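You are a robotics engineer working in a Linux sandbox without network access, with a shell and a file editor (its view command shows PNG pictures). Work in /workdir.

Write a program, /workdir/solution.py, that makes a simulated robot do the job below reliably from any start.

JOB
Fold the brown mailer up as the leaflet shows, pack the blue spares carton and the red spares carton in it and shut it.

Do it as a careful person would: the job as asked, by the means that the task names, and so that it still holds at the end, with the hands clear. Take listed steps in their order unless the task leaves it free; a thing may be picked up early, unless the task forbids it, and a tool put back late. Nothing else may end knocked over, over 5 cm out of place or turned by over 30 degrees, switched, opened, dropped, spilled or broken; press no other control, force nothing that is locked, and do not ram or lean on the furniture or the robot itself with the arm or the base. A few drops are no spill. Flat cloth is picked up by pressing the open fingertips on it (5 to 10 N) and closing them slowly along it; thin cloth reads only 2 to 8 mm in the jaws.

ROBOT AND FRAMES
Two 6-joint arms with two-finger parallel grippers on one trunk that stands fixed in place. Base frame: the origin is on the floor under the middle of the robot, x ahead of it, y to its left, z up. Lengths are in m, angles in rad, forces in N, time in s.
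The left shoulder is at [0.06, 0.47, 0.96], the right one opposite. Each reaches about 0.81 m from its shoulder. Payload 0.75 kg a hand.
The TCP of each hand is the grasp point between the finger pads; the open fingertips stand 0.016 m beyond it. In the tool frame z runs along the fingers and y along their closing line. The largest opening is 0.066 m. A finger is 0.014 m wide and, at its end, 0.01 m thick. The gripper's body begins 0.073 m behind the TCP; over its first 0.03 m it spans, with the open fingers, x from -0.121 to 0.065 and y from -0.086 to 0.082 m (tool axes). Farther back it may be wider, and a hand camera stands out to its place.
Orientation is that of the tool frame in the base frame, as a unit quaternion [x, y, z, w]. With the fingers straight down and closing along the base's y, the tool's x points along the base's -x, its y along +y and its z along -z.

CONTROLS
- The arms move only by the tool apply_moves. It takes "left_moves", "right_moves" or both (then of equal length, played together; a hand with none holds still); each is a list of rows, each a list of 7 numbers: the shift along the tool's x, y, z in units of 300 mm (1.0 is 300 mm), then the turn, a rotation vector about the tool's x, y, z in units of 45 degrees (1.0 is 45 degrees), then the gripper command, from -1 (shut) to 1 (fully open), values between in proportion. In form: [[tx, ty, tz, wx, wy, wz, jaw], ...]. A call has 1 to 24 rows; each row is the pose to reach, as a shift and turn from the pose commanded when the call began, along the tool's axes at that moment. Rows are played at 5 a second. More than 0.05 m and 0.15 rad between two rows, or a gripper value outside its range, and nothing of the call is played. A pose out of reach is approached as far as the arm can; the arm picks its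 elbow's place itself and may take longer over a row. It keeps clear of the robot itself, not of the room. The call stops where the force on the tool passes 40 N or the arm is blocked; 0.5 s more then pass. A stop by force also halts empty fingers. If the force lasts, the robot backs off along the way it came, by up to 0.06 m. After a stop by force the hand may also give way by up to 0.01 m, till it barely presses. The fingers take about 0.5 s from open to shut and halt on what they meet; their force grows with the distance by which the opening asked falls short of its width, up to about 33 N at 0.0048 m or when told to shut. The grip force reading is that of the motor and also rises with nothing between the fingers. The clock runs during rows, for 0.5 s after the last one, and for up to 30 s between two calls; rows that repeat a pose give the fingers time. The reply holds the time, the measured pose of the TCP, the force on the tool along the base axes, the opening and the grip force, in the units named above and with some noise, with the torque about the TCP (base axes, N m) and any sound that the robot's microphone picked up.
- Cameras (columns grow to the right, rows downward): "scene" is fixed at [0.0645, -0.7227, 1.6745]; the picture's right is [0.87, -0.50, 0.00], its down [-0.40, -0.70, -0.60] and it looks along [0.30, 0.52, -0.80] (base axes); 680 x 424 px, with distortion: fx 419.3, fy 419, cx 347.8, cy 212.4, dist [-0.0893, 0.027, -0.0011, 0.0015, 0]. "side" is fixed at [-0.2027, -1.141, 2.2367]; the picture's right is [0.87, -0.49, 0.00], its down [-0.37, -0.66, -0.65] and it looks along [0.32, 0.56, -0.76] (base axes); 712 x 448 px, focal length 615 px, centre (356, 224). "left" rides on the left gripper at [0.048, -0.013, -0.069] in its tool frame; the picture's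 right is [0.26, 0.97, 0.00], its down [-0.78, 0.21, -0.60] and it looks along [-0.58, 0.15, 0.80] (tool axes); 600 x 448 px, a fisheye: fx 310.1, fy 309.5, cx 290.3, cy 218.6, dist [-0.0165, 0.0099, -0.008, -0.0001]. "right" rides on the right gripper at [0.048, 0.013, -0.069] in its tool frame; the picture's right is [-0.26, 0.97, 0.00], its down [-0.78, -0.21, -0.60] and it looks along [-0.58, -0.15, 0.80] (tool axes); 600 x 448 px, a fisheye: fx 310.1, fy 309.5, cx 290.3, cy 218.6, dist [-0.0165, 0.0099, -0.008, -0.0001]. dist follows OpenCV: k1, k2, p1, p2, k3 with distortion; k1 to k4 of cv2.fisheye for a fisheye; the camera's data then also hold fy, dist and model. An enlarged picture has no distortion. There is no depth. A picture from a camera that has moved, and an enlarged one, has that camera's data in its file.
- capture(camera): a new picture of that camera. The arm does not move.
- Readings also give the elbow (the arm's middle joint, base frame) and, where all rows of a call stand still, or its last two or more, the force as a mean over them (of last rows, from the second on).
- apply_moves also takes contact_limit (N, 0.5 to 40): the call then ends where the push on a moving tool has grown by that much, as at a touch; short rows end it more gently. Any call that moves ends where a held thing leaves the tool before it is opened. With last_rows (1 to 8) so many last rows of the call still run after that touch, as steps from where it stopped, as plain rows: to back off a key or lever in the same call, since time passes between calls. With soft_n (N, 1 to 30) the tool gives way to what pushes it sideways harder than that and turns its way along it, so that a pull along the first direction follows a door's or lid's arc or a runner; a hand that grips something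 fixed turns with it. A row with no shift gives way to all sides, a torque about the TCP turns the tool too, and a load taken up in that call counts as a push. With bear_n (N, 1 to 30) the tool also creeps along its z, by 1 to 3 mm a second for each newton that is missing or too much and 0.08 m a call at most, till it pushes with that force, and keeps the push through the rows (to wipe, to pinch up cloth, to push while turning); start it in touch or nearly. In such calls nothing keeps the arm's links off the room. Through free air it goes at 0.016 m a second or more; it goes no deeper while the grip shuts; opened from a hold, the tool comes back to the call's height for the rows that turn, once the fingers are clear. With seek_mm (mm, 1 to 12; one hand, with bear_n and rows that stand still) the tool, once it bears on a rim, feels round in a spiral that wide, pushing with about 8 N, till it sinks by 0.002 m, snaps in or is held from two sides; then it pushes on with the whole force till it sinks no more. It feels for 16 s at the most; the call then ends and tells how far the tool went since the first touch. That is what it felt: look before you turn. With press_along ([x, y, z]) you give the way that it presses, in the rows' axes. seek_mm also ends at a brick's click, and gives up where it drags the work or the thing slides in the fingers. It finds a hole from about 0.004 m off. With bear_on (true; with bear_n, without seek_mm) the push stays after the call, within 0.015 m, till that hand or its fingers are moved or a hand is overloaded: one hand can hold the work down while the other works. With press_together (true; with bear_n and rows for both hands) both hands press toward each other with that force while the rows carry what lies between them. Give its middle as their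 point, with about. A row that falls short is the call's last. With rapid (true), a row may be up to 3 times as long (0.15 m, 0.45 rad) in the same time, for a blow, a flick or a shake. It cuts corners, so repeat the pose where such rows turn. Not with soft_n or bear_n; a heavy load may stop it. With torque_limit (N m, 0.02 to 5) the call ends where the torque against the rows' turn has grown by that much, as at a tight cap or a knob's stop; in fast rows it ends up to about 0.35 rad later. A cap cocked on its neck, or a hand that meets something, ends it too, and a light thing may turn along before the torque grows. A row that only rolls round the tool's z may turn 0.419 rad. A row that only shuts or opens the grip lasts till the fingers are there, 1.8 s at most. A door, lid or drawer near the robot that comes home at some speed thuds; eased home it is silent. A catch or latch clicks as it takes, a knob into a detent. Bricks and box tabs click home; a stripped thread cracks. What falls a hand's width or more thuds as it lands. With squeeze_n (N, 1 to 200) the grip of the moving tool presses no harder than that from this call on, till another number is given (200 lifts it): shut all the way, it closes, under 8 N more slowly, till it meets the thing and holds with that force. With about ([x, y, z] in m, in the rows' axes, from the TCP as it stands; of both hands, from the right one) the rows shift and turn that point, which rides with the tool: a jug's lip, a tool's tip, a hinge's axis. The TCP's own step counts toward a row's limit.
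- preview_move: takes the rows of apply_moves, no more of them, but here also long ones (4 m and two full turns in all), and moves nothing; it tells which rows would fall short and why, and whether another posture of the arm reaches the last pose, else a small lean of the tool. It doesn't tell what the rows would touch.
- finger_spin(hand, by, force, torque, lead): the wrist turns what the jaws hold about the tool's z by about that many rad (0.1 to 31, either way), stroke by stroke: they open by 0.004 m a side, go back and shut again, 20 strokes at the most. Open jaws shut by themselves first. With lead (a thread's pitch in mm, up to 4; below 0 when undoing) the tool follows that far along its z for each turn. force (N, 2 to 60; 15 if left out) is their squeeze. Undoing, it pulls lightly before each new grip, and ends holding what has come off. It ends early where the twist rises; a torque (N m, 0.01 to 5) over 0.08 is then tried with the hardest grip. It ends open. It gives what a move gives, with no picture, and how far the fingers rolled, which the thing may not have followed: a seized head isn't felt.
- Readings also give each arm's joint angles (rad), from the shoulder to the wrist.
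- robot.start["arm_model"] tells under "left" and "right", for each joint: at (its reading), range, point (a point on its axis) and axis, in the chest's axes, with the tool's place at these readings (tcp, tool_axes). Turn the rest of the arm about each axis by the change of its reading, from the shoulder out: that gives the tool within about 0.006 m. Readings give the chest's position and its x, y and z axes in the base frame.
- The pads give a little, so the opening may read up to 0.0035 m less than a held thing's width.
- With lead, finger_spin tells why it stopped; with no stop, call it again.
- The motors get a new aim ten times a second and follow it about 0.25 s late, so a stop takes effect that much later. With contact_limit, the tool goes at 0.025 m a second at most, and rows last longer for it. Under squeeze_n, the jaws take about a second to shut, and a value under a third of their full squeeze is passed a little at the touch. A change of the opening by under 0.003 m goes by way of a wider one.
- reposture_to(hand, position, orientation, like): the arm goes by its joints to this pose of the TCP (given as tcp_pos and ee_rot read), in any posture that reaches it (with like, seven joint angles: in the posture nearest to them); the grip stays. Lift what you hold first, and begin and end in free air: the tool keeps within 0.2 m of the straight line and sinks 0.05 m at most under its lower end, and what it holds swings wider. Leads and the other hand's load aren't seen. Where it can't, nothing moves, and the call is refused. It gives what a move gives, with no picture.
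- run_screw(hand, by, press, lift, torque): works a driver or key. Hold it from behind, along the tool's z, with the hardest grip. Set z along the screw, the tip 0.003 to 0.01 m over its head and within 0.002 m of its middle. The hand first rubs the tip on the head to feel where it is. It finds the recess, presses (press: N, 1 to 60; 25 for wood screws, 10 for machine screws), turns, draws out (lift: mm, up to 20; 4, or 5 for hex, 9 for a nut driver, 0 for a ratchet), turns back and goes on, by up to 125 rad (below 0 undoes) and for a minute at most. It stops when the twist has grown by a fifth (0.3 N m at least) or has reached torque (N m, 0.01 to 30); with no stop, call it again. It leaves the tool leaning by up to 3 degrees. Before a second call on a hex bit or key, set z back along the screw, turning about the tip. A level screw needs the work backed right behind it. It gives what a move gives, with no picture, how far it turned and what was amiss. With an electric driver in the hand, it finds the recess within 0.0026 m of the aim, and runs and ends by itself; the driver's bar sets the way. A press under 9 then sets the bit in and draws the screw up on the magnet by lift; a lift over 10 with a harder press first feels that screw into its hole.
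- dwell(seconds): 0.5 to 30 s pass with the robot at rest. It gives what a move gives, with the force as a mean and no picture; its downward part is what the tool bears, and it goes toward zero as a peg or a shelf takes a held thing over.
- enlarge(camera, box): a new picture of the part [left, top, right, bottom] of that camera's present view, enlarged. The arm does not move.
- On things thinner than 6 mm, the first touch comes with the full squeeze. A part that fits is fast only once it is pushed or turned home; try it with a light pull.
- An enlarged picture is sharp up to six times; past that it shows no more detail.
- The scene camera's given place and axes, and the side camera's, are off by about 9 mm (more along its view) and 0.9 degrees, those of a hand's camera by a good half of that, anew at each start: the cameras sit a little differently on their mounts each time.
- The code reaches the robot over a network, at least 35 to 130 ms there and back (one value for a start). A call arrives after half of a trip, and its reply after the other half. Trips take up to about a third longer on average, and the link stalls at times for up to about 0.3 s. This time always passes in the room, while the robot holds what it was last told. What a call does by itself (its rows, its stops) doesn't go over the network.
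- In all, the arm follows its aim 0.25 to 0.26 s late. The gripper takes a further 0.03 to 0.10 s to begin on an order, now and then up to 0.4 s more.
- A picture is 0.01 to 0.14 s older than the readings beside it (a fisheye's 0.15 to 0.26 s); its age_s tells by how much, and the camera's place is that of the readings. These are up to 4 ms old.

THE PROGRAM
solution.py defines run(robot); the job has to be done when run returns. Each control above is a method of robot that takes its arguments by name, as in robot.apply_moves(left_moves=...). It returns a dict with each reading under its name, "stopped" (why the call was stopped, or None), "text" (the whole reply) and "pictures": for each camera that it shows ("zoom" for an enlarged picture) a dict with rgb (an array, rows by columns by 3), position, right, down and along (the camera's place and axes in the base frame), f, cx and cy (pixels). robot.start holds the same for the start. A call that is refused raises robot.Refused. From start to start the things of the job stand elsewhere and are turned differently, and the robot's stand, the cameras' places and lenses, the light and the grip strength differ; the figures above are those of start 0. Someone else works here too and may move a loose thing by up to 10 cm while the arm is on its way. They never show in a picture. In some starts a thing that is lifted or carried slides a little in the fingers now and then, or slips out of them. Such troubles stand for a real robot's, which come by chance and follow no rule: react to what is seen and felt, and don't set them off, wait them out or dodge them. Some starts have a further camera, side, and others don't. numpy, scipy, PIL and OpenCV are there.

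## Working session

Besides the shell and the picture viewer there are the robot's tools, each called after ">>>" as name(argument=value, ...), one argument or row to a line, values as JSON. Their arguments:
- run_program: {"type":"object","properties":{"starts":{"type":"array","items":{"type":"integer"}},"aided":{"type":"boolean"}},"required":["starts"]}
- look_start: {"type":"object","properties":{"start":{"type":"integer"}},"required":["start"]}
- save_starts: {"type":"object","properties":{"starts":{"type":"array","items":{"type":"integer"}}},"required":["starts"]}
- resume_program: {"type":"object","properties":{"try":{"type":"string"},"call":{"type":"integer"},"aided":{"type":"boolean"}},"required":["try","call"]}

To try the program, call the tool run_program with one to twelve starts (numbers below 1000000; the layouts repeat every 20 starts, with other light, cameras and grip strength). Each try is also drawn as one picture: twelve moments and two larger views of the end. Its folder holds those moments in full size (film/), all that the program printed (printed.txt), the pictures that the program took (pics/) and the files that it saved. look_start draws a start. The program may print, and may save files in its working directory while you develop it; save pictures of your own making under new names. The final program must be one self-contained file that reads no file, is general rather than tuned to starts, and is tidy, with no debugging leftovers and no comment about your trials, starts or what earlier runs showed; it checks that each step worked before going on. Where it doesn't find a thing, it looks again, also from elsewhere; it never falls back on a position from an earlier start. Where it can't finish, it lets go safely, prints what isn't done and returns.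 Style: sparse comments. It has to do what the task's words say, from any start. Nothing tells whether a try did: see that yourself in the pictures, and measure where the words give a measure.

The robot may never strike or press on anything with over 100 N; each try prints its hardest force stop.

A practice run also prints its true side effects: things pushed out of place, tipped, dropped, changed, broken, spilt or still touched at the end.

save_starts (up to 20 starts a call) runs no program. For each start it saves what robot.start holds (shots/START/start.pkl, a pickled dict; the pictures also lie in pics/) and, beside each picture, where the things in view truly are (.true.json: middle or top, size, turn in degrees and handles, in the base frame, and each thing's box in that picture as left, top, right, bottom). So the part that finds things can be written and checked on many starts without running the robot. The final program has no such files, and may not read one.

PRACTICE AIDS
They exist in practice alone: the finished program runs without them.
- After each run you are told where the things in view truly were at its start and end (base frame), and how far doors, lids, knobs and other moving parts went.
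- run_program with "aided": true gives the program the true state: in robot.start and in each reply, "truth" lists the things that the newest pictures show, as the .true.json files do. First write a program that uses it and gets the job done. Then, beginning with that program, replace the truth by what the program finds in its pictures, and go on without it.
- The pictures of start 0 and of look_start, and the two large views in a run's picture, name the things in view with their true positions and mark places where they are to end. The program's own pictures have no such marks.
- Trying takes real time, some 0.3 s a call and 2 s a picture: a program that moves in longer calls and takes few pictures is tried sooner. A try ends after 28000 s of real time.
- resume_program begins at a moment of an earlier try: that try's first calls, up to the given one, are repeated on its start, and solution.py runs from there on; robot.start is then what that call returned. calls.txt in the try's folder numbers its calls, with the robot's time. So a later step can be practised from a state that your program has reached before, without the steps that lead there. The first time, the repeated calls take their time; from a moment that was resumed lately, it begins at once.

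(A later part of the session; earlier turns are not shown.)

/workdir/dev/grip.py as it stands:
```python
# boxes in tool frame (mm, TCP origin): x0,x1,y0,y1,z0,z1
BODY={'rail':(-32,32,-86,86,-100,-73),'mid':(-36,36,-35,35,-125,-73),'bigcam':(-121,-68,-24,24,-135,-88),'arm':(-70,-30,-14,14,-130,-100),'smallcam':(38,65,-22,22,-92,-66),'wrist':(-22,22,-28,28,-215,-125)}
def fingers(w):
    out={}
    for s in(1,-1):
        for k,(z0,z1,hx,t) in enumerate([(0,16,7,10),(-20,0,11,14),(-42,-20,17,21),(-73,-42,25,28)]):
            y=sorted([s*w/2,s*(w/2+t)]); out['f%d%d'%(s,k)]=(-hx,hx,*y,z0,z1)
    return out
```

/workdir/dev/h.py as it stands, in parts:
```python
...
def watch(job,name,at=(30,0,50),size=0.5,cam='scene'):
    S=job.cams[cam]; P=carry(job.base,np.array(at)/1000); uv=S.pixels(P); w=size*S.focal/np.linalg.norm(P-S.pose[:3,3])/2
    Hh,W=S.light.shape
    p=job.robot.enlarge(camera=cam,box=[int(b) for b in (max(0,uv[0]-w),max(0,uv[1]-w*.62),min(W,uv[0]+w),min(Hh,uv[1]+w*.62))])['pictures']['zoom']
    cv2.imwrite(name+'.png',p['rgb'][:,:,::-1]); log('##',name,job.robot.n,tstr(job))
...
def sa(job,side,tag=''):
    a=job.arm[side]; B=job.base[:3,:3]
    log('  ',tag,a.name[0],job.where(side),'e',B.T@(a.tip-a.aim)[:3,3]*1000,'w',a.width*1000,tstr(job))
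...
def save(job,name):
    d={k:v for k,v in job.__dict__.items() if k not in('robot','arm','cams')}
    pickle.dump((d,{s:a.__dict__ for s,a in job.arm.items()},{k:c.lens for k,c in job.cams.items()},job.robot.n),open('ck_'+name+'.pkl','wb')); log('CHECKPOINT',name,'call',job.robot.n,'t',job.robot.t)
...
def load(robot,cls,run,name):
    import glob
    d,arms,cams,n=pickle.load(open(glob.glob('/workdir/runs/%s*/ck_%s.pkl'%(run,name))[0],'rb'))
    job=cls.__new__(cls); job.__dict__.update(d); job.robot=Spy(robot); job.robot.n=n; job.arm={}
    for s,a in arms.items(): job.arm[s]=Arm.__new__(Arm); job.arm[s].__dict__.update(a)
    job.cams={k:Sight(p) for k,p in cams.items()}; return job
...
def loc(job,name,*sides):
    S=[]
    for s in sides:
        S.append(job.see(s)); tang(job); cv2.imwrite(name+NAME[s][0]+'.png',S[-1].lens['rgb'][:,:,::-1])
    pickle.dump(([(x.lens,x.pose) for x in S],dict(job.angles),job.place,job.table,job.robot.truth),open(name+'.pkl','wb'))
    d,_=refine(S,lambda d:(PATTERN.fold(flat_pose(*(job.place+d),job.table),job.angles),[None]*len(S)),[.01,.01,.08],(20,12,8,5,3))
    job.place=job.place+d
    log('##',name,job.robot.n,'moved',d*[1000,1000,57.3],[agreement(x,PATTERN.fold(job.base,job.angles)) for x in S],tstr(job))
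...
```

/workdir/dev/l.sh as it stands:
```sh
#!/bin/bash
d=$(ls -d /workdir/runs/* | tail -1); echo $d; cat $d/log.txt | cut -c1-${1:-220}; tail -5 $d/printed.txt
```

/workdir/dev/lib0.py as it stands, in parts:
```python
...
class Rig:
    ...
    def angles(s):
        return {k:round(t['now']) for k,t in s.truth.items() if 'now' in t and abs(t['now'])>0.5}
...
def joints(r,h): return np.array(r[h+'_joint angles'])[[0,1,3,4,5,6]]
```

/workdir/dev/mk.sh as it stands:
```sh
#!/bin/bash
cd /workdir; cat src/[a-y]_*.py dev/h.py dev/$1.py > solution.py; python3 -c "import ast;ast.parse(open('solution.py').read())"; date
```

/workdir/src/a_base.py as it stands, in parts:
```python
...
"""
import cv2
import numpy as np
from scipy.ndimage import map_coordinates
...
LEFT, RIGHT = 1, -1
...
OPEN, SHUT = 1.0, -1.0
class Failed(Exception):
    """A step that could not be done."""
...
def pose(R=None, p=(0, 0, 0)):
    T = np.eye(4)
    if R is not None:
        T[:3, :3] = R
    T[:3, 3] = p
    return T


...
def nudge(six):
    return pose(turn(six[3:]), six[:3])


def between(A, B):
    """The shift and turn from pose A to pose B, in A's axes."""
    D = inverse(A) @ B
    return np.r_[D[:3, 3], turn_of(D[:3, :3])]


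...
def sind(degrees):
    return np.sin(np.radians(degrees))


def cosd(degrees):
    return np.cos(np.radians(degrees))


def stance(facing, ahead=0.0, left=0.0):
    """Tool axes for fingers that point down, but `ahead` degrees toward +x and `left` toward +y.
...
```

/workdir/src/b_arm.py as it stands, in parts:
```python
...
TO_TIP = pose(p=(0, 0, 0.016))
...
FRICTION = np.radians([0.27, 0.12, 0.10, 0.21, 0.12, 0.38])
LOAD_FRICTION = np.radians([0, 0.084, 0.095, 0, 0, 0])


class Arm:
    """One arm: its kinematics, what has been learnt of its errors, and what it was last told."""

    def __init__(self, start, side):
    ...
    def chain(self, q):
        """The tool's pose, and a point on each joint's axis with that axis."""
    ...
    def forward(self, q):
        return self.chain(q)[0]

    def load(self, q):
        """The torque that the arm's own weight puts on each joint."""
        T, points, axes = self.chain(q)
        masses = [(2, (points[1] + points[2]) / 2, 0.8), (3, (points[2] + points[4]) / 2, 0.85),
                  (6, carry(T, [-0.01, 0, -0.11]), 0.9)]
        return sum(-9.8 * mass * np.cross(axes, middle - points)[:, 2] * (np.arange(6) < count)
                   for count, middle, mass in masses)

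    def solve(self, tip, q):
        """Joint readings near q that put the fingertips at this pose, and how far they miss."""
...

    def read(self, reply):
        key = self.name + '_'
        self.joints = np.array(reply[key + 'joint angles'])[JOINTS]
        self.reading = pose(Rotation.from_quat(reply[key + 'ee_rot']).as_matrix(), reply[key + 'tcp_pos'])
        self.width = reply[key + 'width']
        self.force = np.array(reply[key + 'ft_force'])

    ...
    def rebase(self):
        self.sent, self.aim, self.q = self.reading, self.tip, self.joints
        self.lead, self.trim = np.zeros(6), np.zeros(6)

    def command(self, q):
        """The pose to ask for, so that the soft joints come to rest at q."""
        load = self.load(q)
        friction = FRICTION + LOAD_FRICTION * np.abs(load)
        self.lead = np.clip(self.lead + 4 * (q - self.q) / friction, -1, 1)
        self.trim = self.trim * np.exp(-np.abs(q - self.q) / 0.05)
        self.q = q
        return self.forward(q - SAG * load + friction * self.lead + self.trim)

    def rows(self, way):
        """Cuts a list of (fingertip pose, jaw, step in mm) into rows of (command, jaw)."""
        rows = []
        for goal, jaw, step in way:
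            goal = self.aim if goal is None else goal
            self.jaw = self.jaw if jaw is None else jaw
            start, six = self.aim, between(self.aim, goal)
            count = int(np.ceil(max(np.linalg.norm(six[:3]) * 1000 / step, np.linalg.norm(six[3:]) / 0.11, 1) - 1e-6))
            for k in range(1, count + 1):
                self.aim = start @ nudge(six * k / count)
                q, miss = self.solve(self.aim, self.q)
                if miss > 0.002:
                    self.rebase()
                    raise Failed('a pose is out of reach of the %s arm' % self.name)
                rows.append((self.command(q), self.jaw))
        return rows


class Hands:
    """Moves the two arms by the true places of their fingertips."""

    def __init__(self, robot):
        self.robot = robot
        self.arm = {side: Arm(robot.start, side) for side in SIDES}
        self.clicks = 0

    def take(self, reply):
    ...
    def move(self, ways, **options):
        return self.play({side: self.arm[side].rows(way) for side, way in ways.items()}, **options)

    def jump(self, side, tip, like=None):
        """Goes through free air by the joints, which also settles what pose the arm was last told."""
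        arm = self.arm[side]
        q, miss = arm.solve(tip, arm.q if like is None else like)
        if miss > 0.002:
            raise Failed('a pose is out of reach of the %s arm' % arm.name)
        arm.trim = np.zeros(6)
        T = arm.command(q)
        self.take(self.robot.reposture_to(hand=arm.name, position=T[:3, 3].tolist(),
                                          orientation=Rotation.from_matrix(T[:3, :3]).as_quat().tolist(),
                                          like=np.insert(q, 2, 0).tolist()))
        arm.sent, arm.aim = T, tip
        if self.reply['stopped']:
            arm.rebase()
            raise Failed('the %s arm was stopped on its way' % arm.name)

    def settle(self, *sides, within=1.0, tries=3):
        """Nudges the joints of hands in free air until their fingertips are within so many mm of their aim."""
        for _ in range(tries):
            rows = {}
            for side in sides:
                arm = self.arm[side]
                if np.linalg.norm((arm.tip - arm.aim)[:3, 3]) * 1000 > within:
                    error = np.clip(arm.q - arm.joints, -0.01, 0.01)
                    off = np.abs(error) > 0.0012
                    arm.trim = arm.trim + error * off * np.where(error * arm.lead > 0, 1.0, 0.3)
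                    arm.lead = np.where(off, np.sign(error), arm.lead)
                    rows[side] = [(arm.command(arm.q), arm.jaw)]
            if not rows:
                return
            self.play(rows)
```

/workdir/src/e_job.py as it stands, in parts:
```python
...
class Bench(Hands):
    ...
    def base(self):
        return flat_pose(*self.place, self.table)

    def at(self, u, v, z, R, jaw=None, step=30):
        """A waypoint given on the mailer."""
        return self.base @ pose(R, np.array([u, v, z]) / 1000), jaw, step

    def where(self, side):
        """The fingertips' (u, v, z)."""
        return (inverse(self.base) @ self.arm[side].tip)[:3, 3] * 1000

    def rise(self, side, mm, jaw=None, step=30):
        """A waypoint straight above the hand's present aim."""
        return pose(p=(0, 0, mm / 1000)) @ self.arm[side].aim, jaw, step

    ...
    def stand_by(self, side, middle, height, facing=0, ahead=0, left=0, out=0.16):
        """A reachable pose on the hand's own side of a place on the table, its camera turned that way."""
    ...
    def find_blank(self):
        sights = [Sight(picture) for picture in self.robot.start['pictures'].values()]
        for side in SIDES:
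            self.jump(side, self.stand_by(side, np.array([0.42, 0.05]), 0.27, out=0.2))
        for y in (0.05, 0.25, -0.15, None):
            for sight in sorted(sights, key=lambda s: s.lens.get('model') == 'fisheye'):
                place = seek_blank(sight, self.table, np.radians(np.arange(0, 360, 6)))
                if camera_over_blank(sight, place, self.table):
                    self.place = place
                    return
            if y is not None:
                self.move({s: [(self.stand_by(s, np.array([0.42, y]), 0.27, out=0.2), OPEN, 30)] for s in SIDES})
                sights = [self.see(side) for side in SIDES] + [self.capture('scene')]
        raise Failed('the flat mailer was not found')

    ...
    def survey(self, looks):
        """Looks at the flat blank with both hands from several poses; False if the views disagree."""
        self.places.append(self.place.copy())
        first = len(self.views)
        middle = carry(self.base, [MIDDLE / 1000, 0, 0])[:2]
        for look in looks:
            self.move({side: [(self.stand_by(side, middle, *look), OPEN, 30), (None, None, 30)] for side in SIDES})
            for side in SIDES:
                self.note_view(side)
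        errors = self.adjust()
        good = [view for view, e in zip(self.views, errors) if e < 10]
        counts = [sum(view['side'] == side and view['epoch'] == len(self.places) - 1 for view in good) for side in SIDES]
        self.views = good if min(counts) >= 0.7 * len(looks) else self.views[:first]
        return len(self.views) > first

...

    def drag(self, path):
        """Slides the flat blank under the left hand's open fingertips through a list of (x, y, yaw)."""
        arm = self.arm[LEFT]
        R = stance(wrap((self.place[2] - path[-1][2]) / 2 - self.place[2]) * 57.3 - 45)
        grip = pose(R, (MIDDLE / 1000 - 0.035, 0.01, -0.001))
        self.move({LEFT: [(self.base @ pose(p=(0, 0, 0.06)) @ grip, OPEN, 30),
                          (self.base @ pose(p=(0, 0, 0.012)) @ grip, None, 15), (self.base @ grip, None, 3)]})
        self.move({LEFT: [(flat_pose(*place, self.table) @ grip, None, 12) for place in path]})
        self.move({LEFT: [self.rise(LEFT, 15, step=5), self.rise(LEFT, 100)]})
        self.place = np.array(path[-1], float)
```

```bash
cd /workdir; cat > dev/t11.py <<'EOF'
import pickle
exec(open('/workdir/src/a_base.py').read()); exec(open('/workdir/src/b_arm.py').read())
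d,data=pickle.load(open('/workdir/runs/022_start19/stiff.pkl','rb'))
a=Arm.__new__(Arm); a.__dict__.update(d); a.offsets=np.zeros(6)
X=[];Y=[];L=[]
for sent,reading,q,F,T,stop in data:
    qc,_=a.solve(sent@TO_TIP,q); qm,_=a.solve(reading@TO_TIP,q)
    P,pts,ax=a.chain(qm); J=np.hstack([np.cross(ax,P[:3,3]-pts),ax]).T
    tau=J.T@np.r_[F,T]
    if stop: continue
    X.append(qm-qc); Y.append(tau); L.append(a.load(qm))
    print(np.degrees(qm-qc).round(2),tau.round(2),F)
X=np.array(X);Y=np.array(Y);L=np.array(L)
for k in range(6):
    A=np.column_stack([X[:,k],L[:,k],np.ones(len(X))]) if k else np.column_stack([X[:,k],np.ones(len(X))])
    c=np.linalg.lstsq(A,Y[:,k],rcond=None)[0]; print(k,c.round(2),'rms',(A@c-Y[:,k]).std().round(3),'load',L[:,k].min().round(2),L[:,k].max().round(2))
EOF
python3 dev/t11.py
```

```text
[-0.25 -0.28  2.46 -0.3  -0.81 -0.04] [-0.04  1.5   3.52 -0.14  2.82 -0.11] [-13.1   5.3   0. ]
[-0.29  0.17 -0.28 -0.07  1.33  0.06] [-0.2  -5.49 -1.83 -0.01  0.99 -0.04] [-3.2  1.7 11.4]
[-0.21  0.24  1.05 -0.17  0.51 -0.02] [-0.86  0.24  3.95 -0.23  3.82 -0.03] [-17.5   8.4   6.4]
[0.54 1.29 0.25 0.22 0.4  0.21] [ 0.79 -3.04 -4.02  0.23 -2.24  0.05] [11.  -5.8  1.3]
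[-0.33 -0.08  1.04 -0.37  1.2  -0.29] [-0.07 -2.27  3.78 -0.21  4.82 -0.15] [-22.8   9.2  12.6]
[ 0.06  2.25 -0.57 -0.25  0.66  0.31] [ 0.03 -0.17 -1.8   0.02 -1.73  0.08] [ 7.7 -3.2 -2.8]
[-0.07  1.95 -0.07  0.19  0.88 -0.16] [-0.52 -1.2  -2.67 -0.09 -1.89 -0.01] [10.1 -2.9 -1.3]
[ 0.43 -0.25  1.07  0.04  0.22 -0.5 ] [ 0.72 -2.3   2.62  0.09  3.68 -0.08] [-18.1   5.8  10.6]
[ 0.69  1.82 -0.25  0.13 -0.32  0.38] [ 0.96 -2.73 -4.77  0.48 -3.4   0.09] [15.  -7.7 -1.3]
[-0.34  1.76  0.56  0.06 -0.24 -0.25] [ 0.06 -0.69 -2.91  0.02 -2.45 -0.06] [12.  -4.6 -3.2]
[-0.31  1.5  -0.11  0.26 -0.31  0.11] [-0.36 -2.25 -4.53 -0.02 -3.07  0.12] [15.  -5.3 -1.6]
[-0.12  2.25  0.79 -0.22  0.07  0.13] [-0.23  2.14  0.89  0.03 -0.24  0.06] [ 1.1 -0.1 -4.1]
[-0.37  1.55  0.02 -0.2   0.37 -0.  ] [-0.71  0.83 -1.53  0.01 -1.08 -0.01] [ 6.  -3.3 -3.8]
[-0.88 -1.26  0.04 -1.48  1.02  0.82] [-0.45 -5.4   1.54 -0.19  1.18  0.05] [-8.8 10.1 19.9]
[-0.53  0.57 -0.71 -0.99  0.88 -0.19] [-0.04 -0.26 -1.38  0.08 -0.35 -0.07] [ 2.9 -2.4 -1.1]
[-0.11  0.66 -0.78 -3.53  0.86  2.75] [-0.21  0.04 -2.05  0.29 -0.5   0.08] [ 4.8 -4.1 -3. ]
[-0.02 -1.09  0.43 -0.72  0.94 -0.01] [ 0.9  -3.21  1.96 -0.08  1.4   0.05] [-9.3  5.7 13.6]
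[ 0.03 -0.72  0.32 -0.41  0.75 -0.25] [ 0.58 -3.39  1.33 -0.14  1.16 -0.01] [-7.5  5.4 13.2]
[ 0.16  0.75 -0.67 -1.77  0.92  0.79] [-0.04  0.42 -1.6   0.18 -0.68 -0.03] [ 3.9 -3.7 -3.9]
[-0.87  0.66 -0.62 -2.66  0.91  1.78] [-0.82 -0.08 -1.72  0.13 -0.72 -0.01] [ 4.9 -1.9 -2.2]
[ 0.41 -0.62  0.3  -1.11  1.24  0.13] [ 1.4  -2.5   1.65 -0.21  1.53 -0.08] [-8.1  3.7 10.9]
[-1.22 -0.72  0.21 -0.83  1.02 -0.17] [-0.68 -2.58  1.98 -0.23  0.75  0.05] [-6.1  8.3 11.6]
[-0.62  1.19  0.52  0.53  0.52 -1.89] [-0.38  2.34  1.75 -0.37  0.15 -0.06] [ 0.4  1.1 -6. ]
[-0.79  0.87 -0.51 -0.08  0.63 -0.81] [-0.33  0.39 -1.4   0.14 -1.15  0.15] [ 4.1 -3.1 -3.3]
[-0.74 -1.04 -0.28 -0.68  1.53 -0.81] [-0.54 -4.77 -1.39 -0.1   0.91  0.03] [ 0.2  2.5 18.5]
[-1.05 -1.25  0.77 -1.    1.58 -0.75] [-0.58 -4.16  3.74 -0.64  3.31  0.  ] [-9.5 12.1 24.6]
[ 0.07 -1.33  0.89 -0.02  1.74 -0.85] [ 0.72 -4.89  3.97  0.12  3.98  0.05] [-13.5   9.2  27.8]
[ 0.34 -0.19 -0.57  0.18  1.58 -0.39] [ 0.79 -3.51 -1.8   0.56  0.42  0.08] [-1.  -3.1 12.2]
[-0.81  0.1  -0.6  -0.49  0.72 -0.95] [-0.71 -0.7  -1.72 -0.28 -0.8  -0.07] [ 4.5 -0.6 -0.1]
[ 0.2  -1.19 -0.08  0.04  0.88 -1.38] [ 0.63 -4.48  0.25  0.22  1.61 -0.06] [-5.6  2.7 19.2]
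[-0.31  0.67 -0.23  0.01  0.61 -1.1 ] [0.35 0.69 0.44 0.32 0.   0.16] [-1.5 -1.1 -2.3]
[-1.53 -0.16 -0.78 -0.47  0.49 -1.46] [-0.96 -2.52 -3.41 -0.16 -1.22  0.01] [ 6.6 -1.6  4.6]
[-1.05 -1.65  0.01 -0.86  0.56 -0.58] [-0.75 -5.73  0.1  -0.26  1.62  0.07] [-3.8  6.9 24.6]
[-0.4  -0.39  0.44 -0.37  0.67 -0.61] [-0.16 -0.13  2.06 -0.02  1.24  0.12] [-4.   4.   4.5]
[-0.48  1.14  0.12 -0.3   0.48 -1.29] [-0.1   1.45  0.78 -0.12 -0.35 -0.04] [ 0.7 -0.1 -5.5]
0 [55.03  0.24] rms 0.349 load 0.0 0.0
1 [96.27 -0.37  0.48] rms 1.591 load 4.65 9.85
2 [191.82  -1.56   3.76] rms 1.342 load 1.85 3.92
3 [0.24 0.53 0.02] rms 0.236 load -0.11 -0.04
4 [73.72 -3.07 -0.4 ] rms 1.833 load -0.07 0.22
5 [ 0.7  -0.4   0.02] rms 0.074 load -0.01 0.04
```

```bash
cd /workdir; cat runs/022*/log.txt | cut -c1-300; cat >> dev/t11.py <<'EOF'
print('----')
D=[]
for n,(sent,reading,q,F,T,stop) in enumerate(data):
    qc,_=a.solve(sent@TO_TIP,q); qm,_=a.solve(reading@TO_TIP,q)
    P,pts,ax=a.chain(qm); J=np.hstack([np.cross(ax,P[:3,3]-pts),ax]).T
    if stop: print('stop at',n); continue
    D.append((n,qm-qc,a.load(qm),J,np.r_[F,T]))
def pred(x,dq,l,J,n):
    K=x[:6]; tau=K*(dq-x[14:20]*(n>NS)*.01)-x[6:12]*l
    W=np.diag([0,0,0,1,1,1])*x[12]**2+np.diag([1,1,1,0,0,0])*x[13]**2
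    return np.linalg.solve(J@J.T+W,J@tau)
NS=[n for n,d in enumerate(data) if d[5]][0]
for sel in (lambda n:n>12,lambda n:True):
    res=lambda x:np.r_[np.concatenate([(pred(x,dq,l,J,n)-w)*[1,1,1,10,10,10] for n,dq,l,J,w in D if sel(n)]),x[6:12]*.1,x[14:]*.1]
    s=least_squares(res,np.r_[43,265,227,10,37,10,np.zeros(6),.5,.01,np.zeros(6)])
    print(s.x.round(2),s.fun.std())
    print(s.fun[:-12].reshape(-1,6).std(0))
print(np.array([d[4] for d in D])[:8])
EOF
python3 dev/t11.py | sed -n '/----/,$p'
```

```text
   TEXT 76 stopped in row 10 (left hand): the force on the tool passed its limit at 40 N (the readings are from after the stop); the commanded pose is now the measured one
----
stop at 13
[ 6.5160e+01  2.0612e+02  2.7167e+02  8.8230e+01  2.0141e+02  8.0700e+01
 -0.0000e+00 -2.6000e-01  3.4000e-01 -8.3800e+00  1.0000e-01  7.1300e+00
  2.5900e+00  1.2000e-01 -9.9000e-01  1.5500e+00 -6.1000e-01 -4.6000e-01
  1.3800e+00 -2.7200e+00] 1.2132361371704055
[1.39485713 1.14668722 2.02471785 0.87954008 1.00446296 0.6471715 ]
[ 48.1  155.57 226.55  10.83  75.25  13.84   0.     0.44   0.7    0.29
   3.1   10.77   2.67  -0.    -0.71  -0.65  -0.94  -1.71   1.02  -2.5 ] 2.227548722224195
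[4.20958239 2.10944851 2.48639096 0.8907881  1.2646738  0.76895221]
[[-1.31e+01  5.30e+00  0.00e+00  6.00e-02 -2.00e-02 -1.10e-01]
 [-3.20e+00  1.70e+00  1.14e+01  5.00e-02  3.30e-01 -5.00e-02]
 [-1.75e+01  8.40e+00  6.40e+00 -7.00e-02  0.00e+00 -3.00e-02]
 [ 1.10e+01 -5.80e+00  1.30e+00  1.60e-01  1.90e-01  5.00e-02]
 [-2.28e+01  9.20e+00  1.26e+01  7.00e-02 -2.00e-02 -1.50e-01]
 [ 7.70e+00 -3.20e+00 -2.80e+00  3.00e-02 -9.00e-02  8.00e-02]
 [ 1.01e+01 -2.90e+00 -1.30e+00 -1.00e-02  2.00e-01 -2.00e-02]
 [-1.81e+01  5.80e+00  1.06e+01  7.00e-02 -7.00e-02 -7.00e-02]]
```

```bash
cd /workdir
python3 - <<'EOF'
import re
p='/workdir/src/b_arm.py'; s=open(p).read()
s=s.replace("""LOAD_FRICTION = np.radians([0, 0.084, 0.095, 0, 0, 0])
""","""LOAD_FRICTION = np.radians([0, 0.084, 0.095, 0, 0, 0])
STIFFNESS = np.array([55, 220, 240, 55, 120, 40])

# Where the fingertips are to go, the jaw command (None keeps it), mm a row, and the force to exert there.
Waypoint = namedtuple('Waypoint', 'tip jaw step push', defaults=(None, None, 30, (0, 0, 0)))
""")
s=s.replace("self.lead, self.trim = np.zeros(6), np.zeros(6)","self.lead, self.push = np.zeros(6), np.zeros(3)")
s=s.replace('''come to rest at q."""
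        load = self.load(q)
''','''come to rest at q while exerting self.push."""
        T, points, axes = self.chain(q)
        load = self.load(q)
        effort = np.cross(axes, (T @ TO_TIP)[:3, 3] - points) @ self.push
''')
s=s.replace("""        self.trim = self.trim * np.exp(-np.abs(q - self.q) / 0.05)
""","").replace("friction * self.lead + self.trim)","friction * self.lead + effort / STIFFNESS)")
a=s.index('    def rows(self, way):'); b=s.index('class Hands')
s=s[:a]+'''    def rows(self, way):
        """Cuts a list of waypoints into rows of (command, jaw)."""
        rows = []
        for goal, jaw, step, push in way:
            self.jaw = self.jaw if jaw is None else jaw
            start, six = self.aim, between(self.aim, self.aim if goal is None else goal)
            pushed, more = self.push, np.array(push) - self.push
            count = int(np.ceil(max(np.linalg.norm(six[:3]) * 1000 / step, np.linalg.norm(six[3:]) / 0.11,
                                    np.linalg.norm(more * [1, 1, 0.4]) / 2, 1) - 1e-6))
            for k in range(1, count + 1):
                self.aim, self.push = start @ nudge(six * k / count), pushed + more * k / count
                q, miss = self.solve(self.aim, self.q)
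                if miss > 0.002:
                    self.rebase()
                    raise Failed('a pose is out of reach of the %s arm' % self.name)
                rows.append((self.command(q), self.jaw))
        return rows


'''+s[b:]
s=s.replace("arm.trim = np.zeros(6)","arm.push = np.zeros(3)")
s=s[:s.index('\n    def settle')]
open(p,'w').write(s)
p='/workdir/src/a_base.py'; s=open(p).read()
s=s.replace("import cv2\n","from collections import namedtuple\n\nimport cv2\n"); open(p,'w').write(s)
p='/workdir/src/e_job.py'; s=open(p).read()
s=s.replace("""jaw=None, step=30):
        \"\"\"A waypoint given on the mailer.\"\"\"
        return self.base @ pose(R, np.array([u, v, z]) / 1000), jaw, step""","""jaw=None, step=30, push=(0, 0, 0)):
        \"\"\"A waypoint given on the mailer.\"\"\"
        return Waypoint(self.base @ pose(R, np.array([u, v, z]) / 1000), jaw, step, self.base[:3, :3] @ push)""")
s=s.replace("return pose(p=(0, 0, mm / 1000)) @ self.arm[side].aim, jaw, step","return Waypoint(pose(p=(0, 0, mm / 1000)) @ self.arm[side].aim, jaw, step)")
s=s.replace("[(self.stand_by(s, np.array([0.42, y]), 0.27, out=0.2), OPEN, 30)]","[Waypoint(self.stand_by(s, np.array([0.42, y]), 0.27, out=0.2), OPEN)]")
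s=s.replace("[(self.stand_by(side, middle, *look), OPEN, 30), (None, None, 30)]","[Waypoint(self.stand_by(side, middle, *look), OPEN), Waypoint()]")
s=s[:s.index('\n    def drag')]
open(p,'w').write(s)
p='/workdir/dev/h.py'; s=open(p).read()
s=s.replace("job.arm[s].__dict__.update(a)","job.arm[s].push=np.zeros(3); job.arm[s].__dict__.update(a)")
open(p,'w').write(s)
EOF
cat > dev/x2.py <<'EOF'
def run(robot):
    j=load(robot,Bench,'019','held')
    Rl=stance(-90,0,-3); Rh=stance(90,12,24)
    j.move({RIGHT:[j.at(*j.where(RIGHT),Rh,push=(0,0,-15))],LEFT:[j.at(275,45,40,Rl,SHUT),j.at(275,45,8,Rl,step=10),j.at(275,45,1,Rl,step=3,push=(0,0,-1.5))]}); sa(j,LEFT); sa(j,RIGHT); z=j.where(LEFT)[2]
    j.move({LEFT:[j.at(270,45,z,Rl,step=3,push=(-4,0,-1))]}); sa(j,LEFT)
    def A(t,r,step=30,N=4):
        f=min(t/15,1)*.8
        return j.at(51.5+9+r*cosd(t),45,z+r*sind(t),Rl,step=step,push=(-N*cosd(t)-f*sind(t),0,-N*sind(t)+f*cosd(t)))
    j.move({LEFT:[A(1,209,2)]}); sa(j,LEFT)
    for t0 in (3,15,27,39,51,63):
        j.move({LEFT:[A(t,208.5,N=4 if t<40 else 2.5) for t in range(t0,t0+12,3)]}); sa(j,LEFT,t0+9)
    watch(j,'b')
    j.move({LEFT:[A(t,208,N=1) for t in range(69,35,-6)]+[A(34,230,8,0)]}); sa(j,LEFT)
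    watch(j,'c')
    j.move({LEFT:[j.at(240,150,190,stance(-90,5,0),OPEN)]}); loc(j,'g',LEFT)
    save(j,'lift')
EOF
dev/mk.sh x2
```

```text
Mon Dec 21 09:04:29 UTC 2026
```

>>> resume_program(
  try="019_start19",
  call=62,
  aided=true,
)

```text
start 19: the program ran to its end; ended at 127 s after 14 calls; force stops 0; side effects: mailer is still touched; picture: runs/023_start19/film.png
truly, at the start (base frame, m): brown mailer middle [0.351, 0.015, 0.741], turned -65.0 degrees; blue spares carton middle [0.625, -0.107, 0.748], turned 157.0 degrees; brown mailer inside top [0.354, 0.017, 0.743], turned -65.0 degrees; red spares carton middle [0.524, -0.144, 0.748], turned -38.0 degrees; brown mailer right inner wall middle [0.429, -0.154, 0.741], turned to -0.0 degrees (shut 90.0, open 0.0); brown mailer right wall top middle [0.416, -0.126, 0.741], turned to -0.0 degrees (shut 90.0, open 0.0); brown mailer right outer wall middle [0.402, -0.096, 0.741], turned to -0.0 degrees (shut 90.0, open 0.0); brown mailer right front ear middle [0.326, -0.12, 0.741], turned to -0.0 degrees (shut 90.0, open 0.0); fifth rib middle [0.459, -0.373, 0.762], turned 0.0 degrees; third rib middle [0.491, -0.369, 0.762], turned 0.0 degrees; brown mailer left outer wall middle [0.3, 0.126, 0.741], turned to -0.0 degrees (shut 90.0, open 0.0); brown mailer right back ear middle [0.47, -0.054, 0.741], turned to 0.0 degrees (shut 90.0, open 0.0); brown mailer left wall top middle [0.286, 0.156, 0.741], turned to -0.0 degrees (shut 90.0, open 0.0); brown mailer left back ear middle [0.376, 0.15, 0.741], turned to 0.0 degrees (shut 90.0, open 0.0); brown mailer left inner wall middle [0.273, 0.184, 0.741], turned to -0.0 degrees (shut 90.0, open 0.0); seventh rib middle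 [0.523, -0.377, 0.762], turned 0.0 degrees
truly, at the end (base frame, m): brown mailer middle [0.338, 0.137, 0.741], turned -74.0 degrees; blue spares carton middle [0.625, -0.107, 0.748], turned 157.0 degrees; brown mailer inside top [0.342, 0.138, 0.743], turned -74.0 degrees; red spares carton middle [0.524, -0.144, 0.748], turned -38.0 degrees; brown mailer front wall middle [0.261, 0.114, 0.742], turned to 0.1 degrees (shut 90.0, open 0.0); brown mailer back wall middle [0.415, 0.16, 0.742], turned to 0.3 degrees (shut 90.0, open 0.0); brown mailer right outer wall middle [0.373, 0.019, 0.742], turned to 0.1 degrees (shut 90.0, open 0.0); brown mailer right front ear middle [0.294, 0.007, 0.742], turned to 0.1 degrees (shut 90.0, open 0.0); brown mailer right back ear middle [0.446, 0.051, 0.742], turned to 0.1 degrees (shut 90.0, open 0.0); brown mailer right wall top middle [0.382, -0.012, 0.742], turned to 0.9 degrees (shut 90.0, open 0.0); brown mailer left outer wall middle [0.303, 0.254, 0.742], turned to 0.0 degrees (shut 90.0, open 0.0); brown mailer left front ear middle [0.23, 0.222, 0.742], turned to 0.1 degrees (shut 90.0, open 0.0); brown mailer left back ear middle [0.382, 0.267, 0.742], turned to 0.1 degrees (shut 90.0, open 0.0); brown mailer right inner wall middle [0.391, -0.042, 0.742], turned to 0.0 degrees (shut 90.0, open 0.0); brown mailer lid middle [0.491, 0.182, 0.745], turned to 3.3 degrees (shut 90.0, open 0.0); brown mailer left wall top middle [0.294, 0.285, 0.742], turned to 0.5 degrees (shut 90.0, open 0.0)
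truly, parts that move: brown mailer right inner wall turns from 90 (shut) to 0 (open) degrees: -0 at the start, -0 to -0 on the way, 0 at the end; brown mailer right wall top turns from 90 (shut) to 0 (open) degrees: -0 at the start, -0 to 0.9 on the way, 0.9 at the end; brown mailer right outer wall turns from 90 (shut) to 0 (open) degrees: -0 at the start, -0 to 0.1 on the way, 0.1 at the end; brown mailer right front ear turns from 90 (shut) to 0 (open) degrees: -0 at the start, -0 to 0.1 on the way, 0.1 at the end; brown mailer left outer wall turns from 90 (shut) to 0 (open) degrees: -0 at the start, -0 to -0 on the way, 0 at the end; brown mailer right back ear turns from 90 (shut) to 0 (open) degrees: 0 at the start, 0 to 0.1 on the way, 0.1 at the end; brown mailer left wall top turns from 90 (shut) to 0 (open) degrees: -0 at the start, -0 to 0.5 on the way, 0.5 at the end; brown mailer left back ear turns from 90 (shut) to 0 (open) degrees: 0 at the start, 0 to 0.1 on the way, 0.1 at the end
```

```bash
cd /workdir; dev/l.sh 170
```

```text
/workdir/runs/023_start19
    l [271.9, 46.8, 1.6] e [-3.1, 1.8, 0.6] w 0.0   | box err -4 2 -0.1 tilt 0
    r [-3.4, -14.0, 6.0] e [0.7, -0.5, -0.9] w 0.0   | box err -4 2 -0.1 tilt 0
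    l [271.0, 46.7, 1.5] e [1.0, 1.7, -0.1] w 0.0   | box err -4 2 -0.1 tilt 0
    l [270.7, 47.0, 4.9] e [1.2, 2.0, -0.4] w 0.0   | box err -4 2 -0.1 tilt 0
   12 l [265.9, 47.0, 44.7] e [1.5, 2.0, -0.2] w 0.0 B=6 Lid=7 T=2  | box err -4 2 -0.1 tilt 0
   24 l [252.0, 47.2, 85.2] e [1.0, 2.2, -1.2] w 0.0 B=13 Lid=13 T=4  | box err -4 2 -0.1 tilt 0
   36 l [217.0, 34.9, 121.3] e [-12.2, -10.1, -2.9] w 0.0 Lid=3  | box err -4 2 -0.1 tilt 0
   48 l [193.2, 40.2, 154.5] e [-6.8, -4.8, -2.0] w 0.0 Lid=3  | box err -4 2 -0.1 tilt 0
   60 l [158.7, 41.5, 178.4] e [-6.0, -3.5, -3.7] w 0.0 Lid=3  | box err -4 2 -0.1 tilt 0
   72 l [120.2, 42.9, 196.7] e [-4.8, -2.1, -3.1] w 0.0 Lid=3  | box err -4 2 -0.1 tilt 0
## b 72 Lid=3  | box err -4 2 -0.1 tilt 0
    l [250.0, 44.8, 130.1] e [-1.2, -0.2, -0.1] w 0.0 Lid=3  | box err -4 2 -0.1 tilt 0
## c 74 Lid=3  | box err -4 2 -0.1 tilt 0
## g 76 moved [0.5, 1.5, -0.4] [(197, 220)] Lid=3  | box err -5 1 0.4 tilt 0
CHECKPOINT lift call 76 t 126.7
```

```bash
cd /workdir; cat >> dev/h.py <<'EOF'
def look(j,name,*sides):
    loc(j,name,*sides)
EOF
cat > dev/x2.py <<'EOF'
def chain(j,B,L,T,r=209.5):
    p=np.array([51.5,1.5]); a=0
    for ang,ln in ((B,58.1),(L,99.8),(T,51.6)):
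        a+=ang; d=min(ln,r); p=p+d*np.array([cosd(a),sind(a)]); r-=d
        if r<=0: break
    return p,a
def lift(j,top,N0,v=45):
    B0,L0,T0=(j.angles.get(k,0) for k in('back','lid','tuck'))
    Rl=stance(-90,0,-3)
    p0,a0=chain(j,B0,L0,T0); over=min(max(p0[1]-1.5,0),20); off=9+.2*over
    z0=p0[1]-over
    j.move({LEFT:[j.at(p0[0]+off+6,v,z0+40,Rl,SHUT),j.at(p0[0]+off+6,v,z0+7,Rl,step=10),j.at(p0[0]+off+6,v,z0,Rl,step=3,push=(0,0,-1))]}); sa(j,LEFT)
    j.move({LEFT:[j.at(p0[0]+off,v,z0,Rl,step=3,push=(-N0,0,-.5))]}); sa(j,LEFT)
    def A(t):
        e=min(t/13,1); p,a=chain(j,B0+t,L0+12*e,T0+4*e); th=np.degrees(np.arctan2(p[1],p[0]-51.5))
        N=np.interp(th,[25,55],[N0,.8]); f=.8*e
        return j.at(p[0]+off,v,p[1]-over,stance(-90,-np.interp(th,[15,50],[0,15]),-3-np.interp(th,[15,50],[0,10])),push=(-N*cosd(th)-f*sind(th),0,-N*sind(th)+f*cosd(th)))
    ts=[.5,2,4,6,8,10,12]+list(range(15,top,3))
    for k in range(0,len(ts),5):
        j.move({LEFT:[A(t) for t in ts[k:k+5]]}); sa(j,LEFT,ts[k:k+5][-1])
    watch(j,'b')
    p,a=chain(j,B0+ts[-1],L0+12,T0+4); th=np.degrees(np.arctan2(p[1],p[0]-51.5))
    Rl=stance(-90,0,-10)
    j.move({LEFT:[j.at(51.5+off+r*cosd(t),v,r*sind(t)-over,Rl) for t,r in [(t,207) for t in np.arange(th-6,th*.55,-6)]+[(th*.5,225)]]}); sa(j,LEFT)
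def run(robot):
    j=load(robot,Bench,'023','lift')
    lift(j,62,2.5)
    watch(j,'c')
    j.move({LEFT:[j.rise(LEFT,70),j.at(230,170,210,stance(-90,5,-10),OPEN)]}); loc(j,'g',LEFT)
    save(j,'lift')
EOF
dev/mk.sh x2
```

```text
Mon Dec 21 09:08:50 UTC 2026
```

>>> resume_program(
  try="023_start19",
  call=76,
  aided=true,
)

```text
start 19: the program ran to its end; ended at 144 s after 12 calls; force stops 0; side effects: mailer is still touched; picture: runs/024_start19/film.png
truly, at the start (base frame, m): brown mailer middle [0.351, 0.015, 0.741], turned -65.0 degrees; blue spares carton middle [0.625, -0.107, 0.748], turned 157.0 degrees; brown mailer inside top [0.354, 0.017, 0.743], turned -65.0 degrees; red spares carton middle [0.524, -0.144, 0.748], turned -38.0 degrees; brown mailer right inner wall middle [0.429, -0.154, 0.741], turned to -0.0 degrees (shut 90.0, open 0.0); brown mailer right wall top middle [0.416, -0.126, 0.741], turned to -0.0 degrees (shut 90.0, open 0.0); brown mailer right outer wall middle [0.402, -0.096, 0.741], turned to -0.0 degrees (shut 90.0, open 0.0); brown mailer right front ear middle [0.326, -0.12, 0.741], turned to -0.0 degrees (shut 90.0, open 0.0); fifth rib middle [0.459, -0.373, 0.762], turned 0.0 degrees; third rib middle [0.491, -0.369, 0.762], turned 0.0 degrees; brown mailer left outer wall middle [0.3, 0.126, 0.741], turned to -0.0 degrees (shut 90.0, open 0.0); brown mailer right back ear middle [0.47, -0.054, 0.741], turned to 0.0 degrees (shut 90.0, open 0.0); brown mailer left wall top middle [0.286, 0.156, 0.741], turned to -0.0 degrees (shut 90.0, open 0.0); brown mailer left back ear middle [0.376, 0.15, 0.741], turned to 0.0 degrees (shut 90.0, open 0.0); brown mailer left inner wall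 middle [0.273, 0.184, 0.741], turned to -0.0 degrees (shut 90.0, open 0.0); seventh rib middle [0.523, -0.377, 0.762], turned 0.0 degrees
truly, at the end (base frame, m): brown mailer middle [0.338, 0.137, 0.741], turned -73.0 degrees; blue spares carton middle [0.625, -0.107, 0.748], turned 157.0 degrees; brown mailer inside top [0.342, 0.138, 0.743], turned -73.0 degrees; red spares carton middle [0.524, -0.144, 0.748], turned -38.0 degrees; brown mailer front wall middle [0.261, 0.114, 0.742], turned to 0.1 degrees (shut 90.0, open 0.0); brown mailer back wall middle [0.414, 0.16, 0.752], turned to 21.4 degrees (shut 90.0, open 0.0); brown mailer right outer wall middle [0.373, 0.02, 0.742], turned to 0.1 degrees (shut 90.0, open 0.0); brown mailer right front ear middle [0.294, 0.007, 0.742], turned to 0.1 degrees (shut 90.0, open 0.0); brown mailer right back ear middle [0.444, 0.051, 0.752], turned to 0.1 degrees (shut 90.0, open 0.0); brown mailer right wall top middle [0.382, -0.011, 0.742], turned to 0.9 degrees (shut 90.0, open 0.0); brown mailer left outer wall middle [0.303, 0.255, 0.742], turned to 0.0 degrees (shut 90.0, open 0.0); brown mailer left front ear middle [0.23, 0.223, 0.742], turned to 0.1 degrees (shut 90.0, open 0.0); brown mailer left back ear middle [0.38, 0.267, 0.752], turned to 0.1 degrees (shut 90.0, open 0.0); brown mailer lid middle [0.481, 0.18, 0.787], turned to 7.2 degrees (shut 90.0, open 0.0); brown mailer right inner wall middle [0.391, -0.041, 0.742], turned to 0.0 degrees (shut 90.0, open 0.0); brown mailer left wall top middle [0.294, 0.286, 0.742], turned to 0.5 degrees (shut 90.0, open 0.0)
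truly, parts that move: brown mailer right inner wall turns from 90 (shut) to 0 (open) degrees: -0 at the start, -0 to -0 on the way, 0 at the end; brown mailer right wall top turns from 90 (shut) to 0 (open) degrees: -0 at the start, -0 to 0.9 on the way, 0.9 at the end; brown mailer right outer wall turns from 90 (shut) to 0 (open) degrees: -0 at the start, -0 to 0.1 on the way, 0.1 at the end; brown mailer right front ear turns from 90 (shut) to 0 (open) degrees: -0 at the start, -0 to 0.1 on the way, 0.1 at the end; brown mailer left outer wall turns from 90 (shut) to 0 (open) degrees: -0 at the start, -0 to -0 on the way, 0 at the end; brown mailer right back ear turns from 90 (shut) to 0 (open) degrees: 0 at the start, 0 to 0.1 on the way, 0.1 at the end; brown mailer left wall top turns from 90 (shut) to 0 (open) degrees: -0 at the start, -0 to 0.5 on the way, 0.5 at the end; brown mailer left back ear turns from 90 (shut) to 0 (open) degrees: 0 at the start, 0 to 0.1 on the way, 0.1 at the end
```

```bash
cd /workdir; dev/l.sh 170
```

```text
/workdir/runs/024_start19
    l [275.8, 45.5, 1.5] e [-1.9, 0.5, 0.0] w 0.1 Lid=4  | box err -5 1 0.4 tilt 0
    l [269.7, 41.6, 1.4] e [-2.0, -3.4, -0.1] w 0.1 Lid=4  | box err -5 1 0.4 tilt 0
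   8 l [259.5, 41.3, 51.7] e [-2.8, -3.7, 0.3] w 0.1 B=7 Lid=13  | box err -5 1 0.4 tilt 0
   21 l [231.1, 40.2, 104.2] e [-4.8, -4.8, -1.7] w 0.1 B=18 Lid=20 T=4  | box err -5 1 0.4 tilt 0
   36 l [197.3, 41.7, 145.8] e [-3.1, -3.3, -1.0] w 0.1 B=32 Lid=21 T=4  | box err -5 1 0.4 tilt 0
   51 l [154.6, 42.5, 176.3] e [-1.0, -2.5, -1.0] w 0.1 B=46 Lid=21 T=4  | box err -5 1 0.4 tilt 0
   60 l [125.1, 42.4, 189.2] e [-0.3, -2.6, -0.3] w 0.1 B=56 Lid=21 T=4  | box err -5 1 1.4 tilt 0
## b 84 B=56 Lid=21 T=4  | box err -5 1 1.4 tilt 0
    l [244.4, 47.2, 123.9] e [0.5, 2.2, 0.7] w 0.1 B=21 Lid=7  | box err -5 1 1.4 tilt 0
## c 86 B=21 Lid=7  | box err -5 1 1.4 tilt 0
## g 88 moved [-1.4, 0.4, 0.0] [(200, 235)] B=21 Lid=7  | box err -3 0 1.4 tilt 0
CHECKPOINT lift call 88 t 143.9
```

```bash
cd /workdir
cat >> dev/h.py <<'EOF'
def chain(B,L,T,r=209.5):
    p=np.array([51.5,1.5]); a=0
    for ang,ln in ((B,58.1),(L,99.8),(T,51.6)):
        a+=ang; d=min(ln,r); p=p+d*np.array([cosd(a),sind(a)]); r-=d
        if r<=0: break
    return p,a
def touch(j,P,n,R,force=0,step=30,jaw=None):
    n=np.array(n,float); k=R.T@n
    tip=np.array(P)+1.5*n+R@np.array([7*np.tanh(k[0]*6),9*np.tanh(k[1]*6),0])
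    return j.at(*tip,R,jaw,step,-force*n)
def run_way(j,side,way,n=4,tag=''):
    for k in range(0,len(way),n):
        j.move({side:way[k:k+n]}); sa(j,side,tag)
EOF
cat > dev/x2.py <<'EOF'
def run(robot):
    j=load(robot,Bench,'024','lift')
    Rh=stance(-90,0,20)
    j.move({RIGHT:[j.rise(RIGHT,10,step=5),j.rise(RIGHT,50),j.at(0,-180,60,Rh),j.at(0,-180,14,Rh,step=15),j.at(0,-180,5.5,Rh,step=3),j.at(0,-180,5.5,Rh,push=(0,0,-15))]}); sa(j,RIGHT)
    loc(j,'a',LEFT)
    B0,L0,T0=(j.angles.get(k,0) for k in('back','lid','tuck')); v=0
    def E(B,gap=0,f=.7):
        p,a=chain(B,L0+(10 if f else 0),T0+(3 if f else 0)); lean=np.interp(B,[20,50],[0,18]); R=stance(0,-lean,-np.interp(B,[20,50],[12,8]))
        tip=np.array([p[0]+gap,v,p[1]])+R@[-14,0,32]
        N=np.interp(B,[20,50],[1.5,.4])*f; th=a-8
        return j.at(*tip,R,SHUT,push=(-N*cosd(th)-f*sind(th),0,-N*sind(th)+f*cosd(th)))
    def F(B,f=.9,L=None):
        r=np.interp(B,[80,120],[178,140]); p,a=chain(B,L0+9 if L is None else L,T0,r); R=stance(0,-np.interp(B,[100,160],[18,0]),-8)
        return touch(j,[p[0],v,p[1]],[sind(a),0,-cosd(a)],R,f)
    w=E(B0,14,0); up=Waypoint(pose(p=(0,0,.06))@w.tip,SHUT)
    j.move({LEFT:[up,w]}); sa(j,LEFT); watch(j,'b')
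    run_way(j,LEFT,[E(B0,0,0)]+[E(B) for B in np.arange(B0+10,60,6)],3,'E')
    run_way(j,LEFT,[F(B) for B in np.r_[66:160:6,161,164]],4,'F'); watch(j,'c')
    run_way(j,LEFT,[F(B,.5,L0+4) for B in np.arange(158,70,-8)]+[F(66,0,L0)],6,'back'); watch(j,'d')
    j.move({LEFT:[j.rise(LEFT,60),j.at(60,230,170,stance(-90,0,-10),OPEN)]}); loc(j,'g',LEFT)
    save(j,'back')
EOF
dev/mk.sh x2; python3 dev/dry.py 2>&1 | cut -c1-200
```

```text
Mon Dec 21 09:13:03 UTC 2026
Traceback (most recent call last):
  File "/workdir/dev/dry.py", line 57, in <module>
    if __name__=='__main__': run(Fake())
                             ~~~^^^^^^^^
  File "<string>", line 727, in run
  File "<string>", line 240, in move
  File "<string>", line 201, in rows
Failed: a pose is out of reach of the right arm
```

```bash
cd /workdir; python3 - <<'EOF'
p='/workdir/src/b_arm.py'; s=open(p).read()
s=s.replace('''    def read(self, reply):''','''    def posture(self, tip):
        """Joint readings for this pose with the elbow up and the forearm least rolled, or None."""
        heading = np.arctan2(*(tip[:2, 3] - self.shoulder[:2])[::-1])
        found = [self.solve(tip, [heading, 0.6, 1.2, 0, 1.1, roll]) for roll in (-2.1, 0, 2.1)]
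        found = [q for q, miss in found if miss < 0.001 and abs(q[3]) < 1.9]
        return min(found, key=lambda q: abs(q[3]) + 0.1 * abs(q[5]), default=None)

    def read(self, reply):''')
s=s.replace('''# Where the fingertips are to go, the jaw command (None keeps it), mm a row, and the force to exert there.
''','''# Where the fingertips are to go, the jaw command (None keeps it), mm a row, and the force to exert there.
# With no step the arm goes by its joints.
''')
a=s.index("            start, six = self.aim"); 
s=s[:a]+"""            if step is None:
                rows += self.swing(goal)
                continue
"""+s[a:]
s=s.replace('''    def rows(self, way):''','''    def swing(self, tip):
        start, goal = self.q, self.posture(tip)
        if goal is None:
            self.rebase()
            raise Failed('a pose is out of reach of the %s arm' % self.name)
        path = [self.forward(q) for q in np.linspace(start, goal, 7)]
        longest = max(np.linalg.norm(between(A, B).reshape(2, 3), axis=1) @ [1 / 0.06, 1 / 0.14]
                      for A, B in zip(path, path[1:]))
        self.aim, self.push = tip, np.zeros(3)
        return [(self.command(q), self.jaw) for q in np.linspace(start, goal, int(6 * longest * 1.3) + 2)[1:]]

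    def rows(self, way):''')
s=s.replace("""        longest = max(np.linalg.norm(between(A, B).reshape(2, 3), axis=1) @ [1 / 0.06, 1 / 0.14]
                      for A, B in zip(path, path[1:]))
""","""        longest = max(max(np.linalg.norm(between(A, B).reshape(2, 3), axis=1) / [0.036, 0.12])
                      for A, B in zip(path, path[1:]))
""").replace("int(6 * longest * 1.3) + 2","int(6 * longest) + 2")
open(p,'w').write(s)
p='/workdir/dev/x2.py'; s=open(p).read()
s=s.replace("j.at(0,-180,60,Rh)","j.at(-10,-170,110,stance(90,0,20)),j.at(0,-180,110,Rh,step=None)").replace("up=Waypoint(pose(p=(0,0,.06))@w.tip,SHUT)","up=Waypoint(pose(p=(0,0,.08))@w.tip,SHUT,None)")
open(p,'w').write(s)
EOF
dev/mk.sh x2; python3 dev/dry.py 2>&1 | cut -c1-200
```

```text
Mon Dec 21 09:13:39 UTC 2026
51 hh198 | r ->[0,-180,5] q3>55 q4 11..24 q5>40 q6 -65..113 body(50,smallcam,r.outer) fing(0,f-10,r.inner) z52 x0.24
17 hh195 | l ->[266,-7,64] q3>35 q4 7..10 q5>71 q6 -63..33 body(43,rail,tuck) fing(10,f-12,tuck) z132 x0.42
 5 hh180 | l ->[191,-6,128] q3>51 q4 10..14 q5>70 q6 32..35 body(43,rail,tuck) fing(-5,f-10,tuck) z132 x0.47
 3 hh177 | l ->[131,-5,160] q3>54 q4 16..18 q5>88 q6 36..38 body(113,rail,tuck) fing(64,f10,tuck) z204 x0.42
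 5 hh152 | l ->[45,-3,172] q3>65 q4 18..19 q5>80 q6 38..42 body(128,bigcam,tuck) fing(113,f10,lid) z222 x0.34
 4 hh123 | l ->[-11,-5,134] q3>84 q4 19..20 q5>68 q6 43..45 body(138,bigcam,tuck) fing(127,f10,base) z196 x0.28
 4 hh94 | l ->[-49,-6,89] q3>97 q4 14..18 q5>52 q6 47..53 body(135,bigcam,lid) fing(84,f10,base) z159 x0.24
 4 hh79 | l ->[-78,-6,38] q3>106 q4 5..12 q5>39 q6 56..65 body(111,rail,base) fing(34,f10,front) z113 x0.20
 2 hh77 | l ->[-86,-6,20] q3>111 q4 3..3 q5>35 q6 68..68 body(93,rail,l.front ear) fing(15,f10,front) z95 x0.19
 6 hh79 | l ->[-21,-5,118] q3>98 q4 4..17 q5>39 q6 48..66 body(114,rail,l.outer) fing(36,f10,front) z116 x0.20
 7 hh124 | l ->[118,1,167] q3>65 q4 18..19 q5>67 q6 38..46 body(130,bigcam,tuck) fing(113,f10,lid) z198 x0.29
17 hh185 | l ->[60,230,170] q3>56 q4 8..18 q5>59 q6 -71..41 body(159,bigcam,tuck) fing(138,f10,l.wing) z239 x0.24
```

```bash
cd /workdir; sed -i 's/\[80,120\],\[178,140\]/[80,130],[178,120]/' dev/x2.py; dev/mk.sh x2
```

```text
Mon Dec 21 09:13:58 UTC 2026
```

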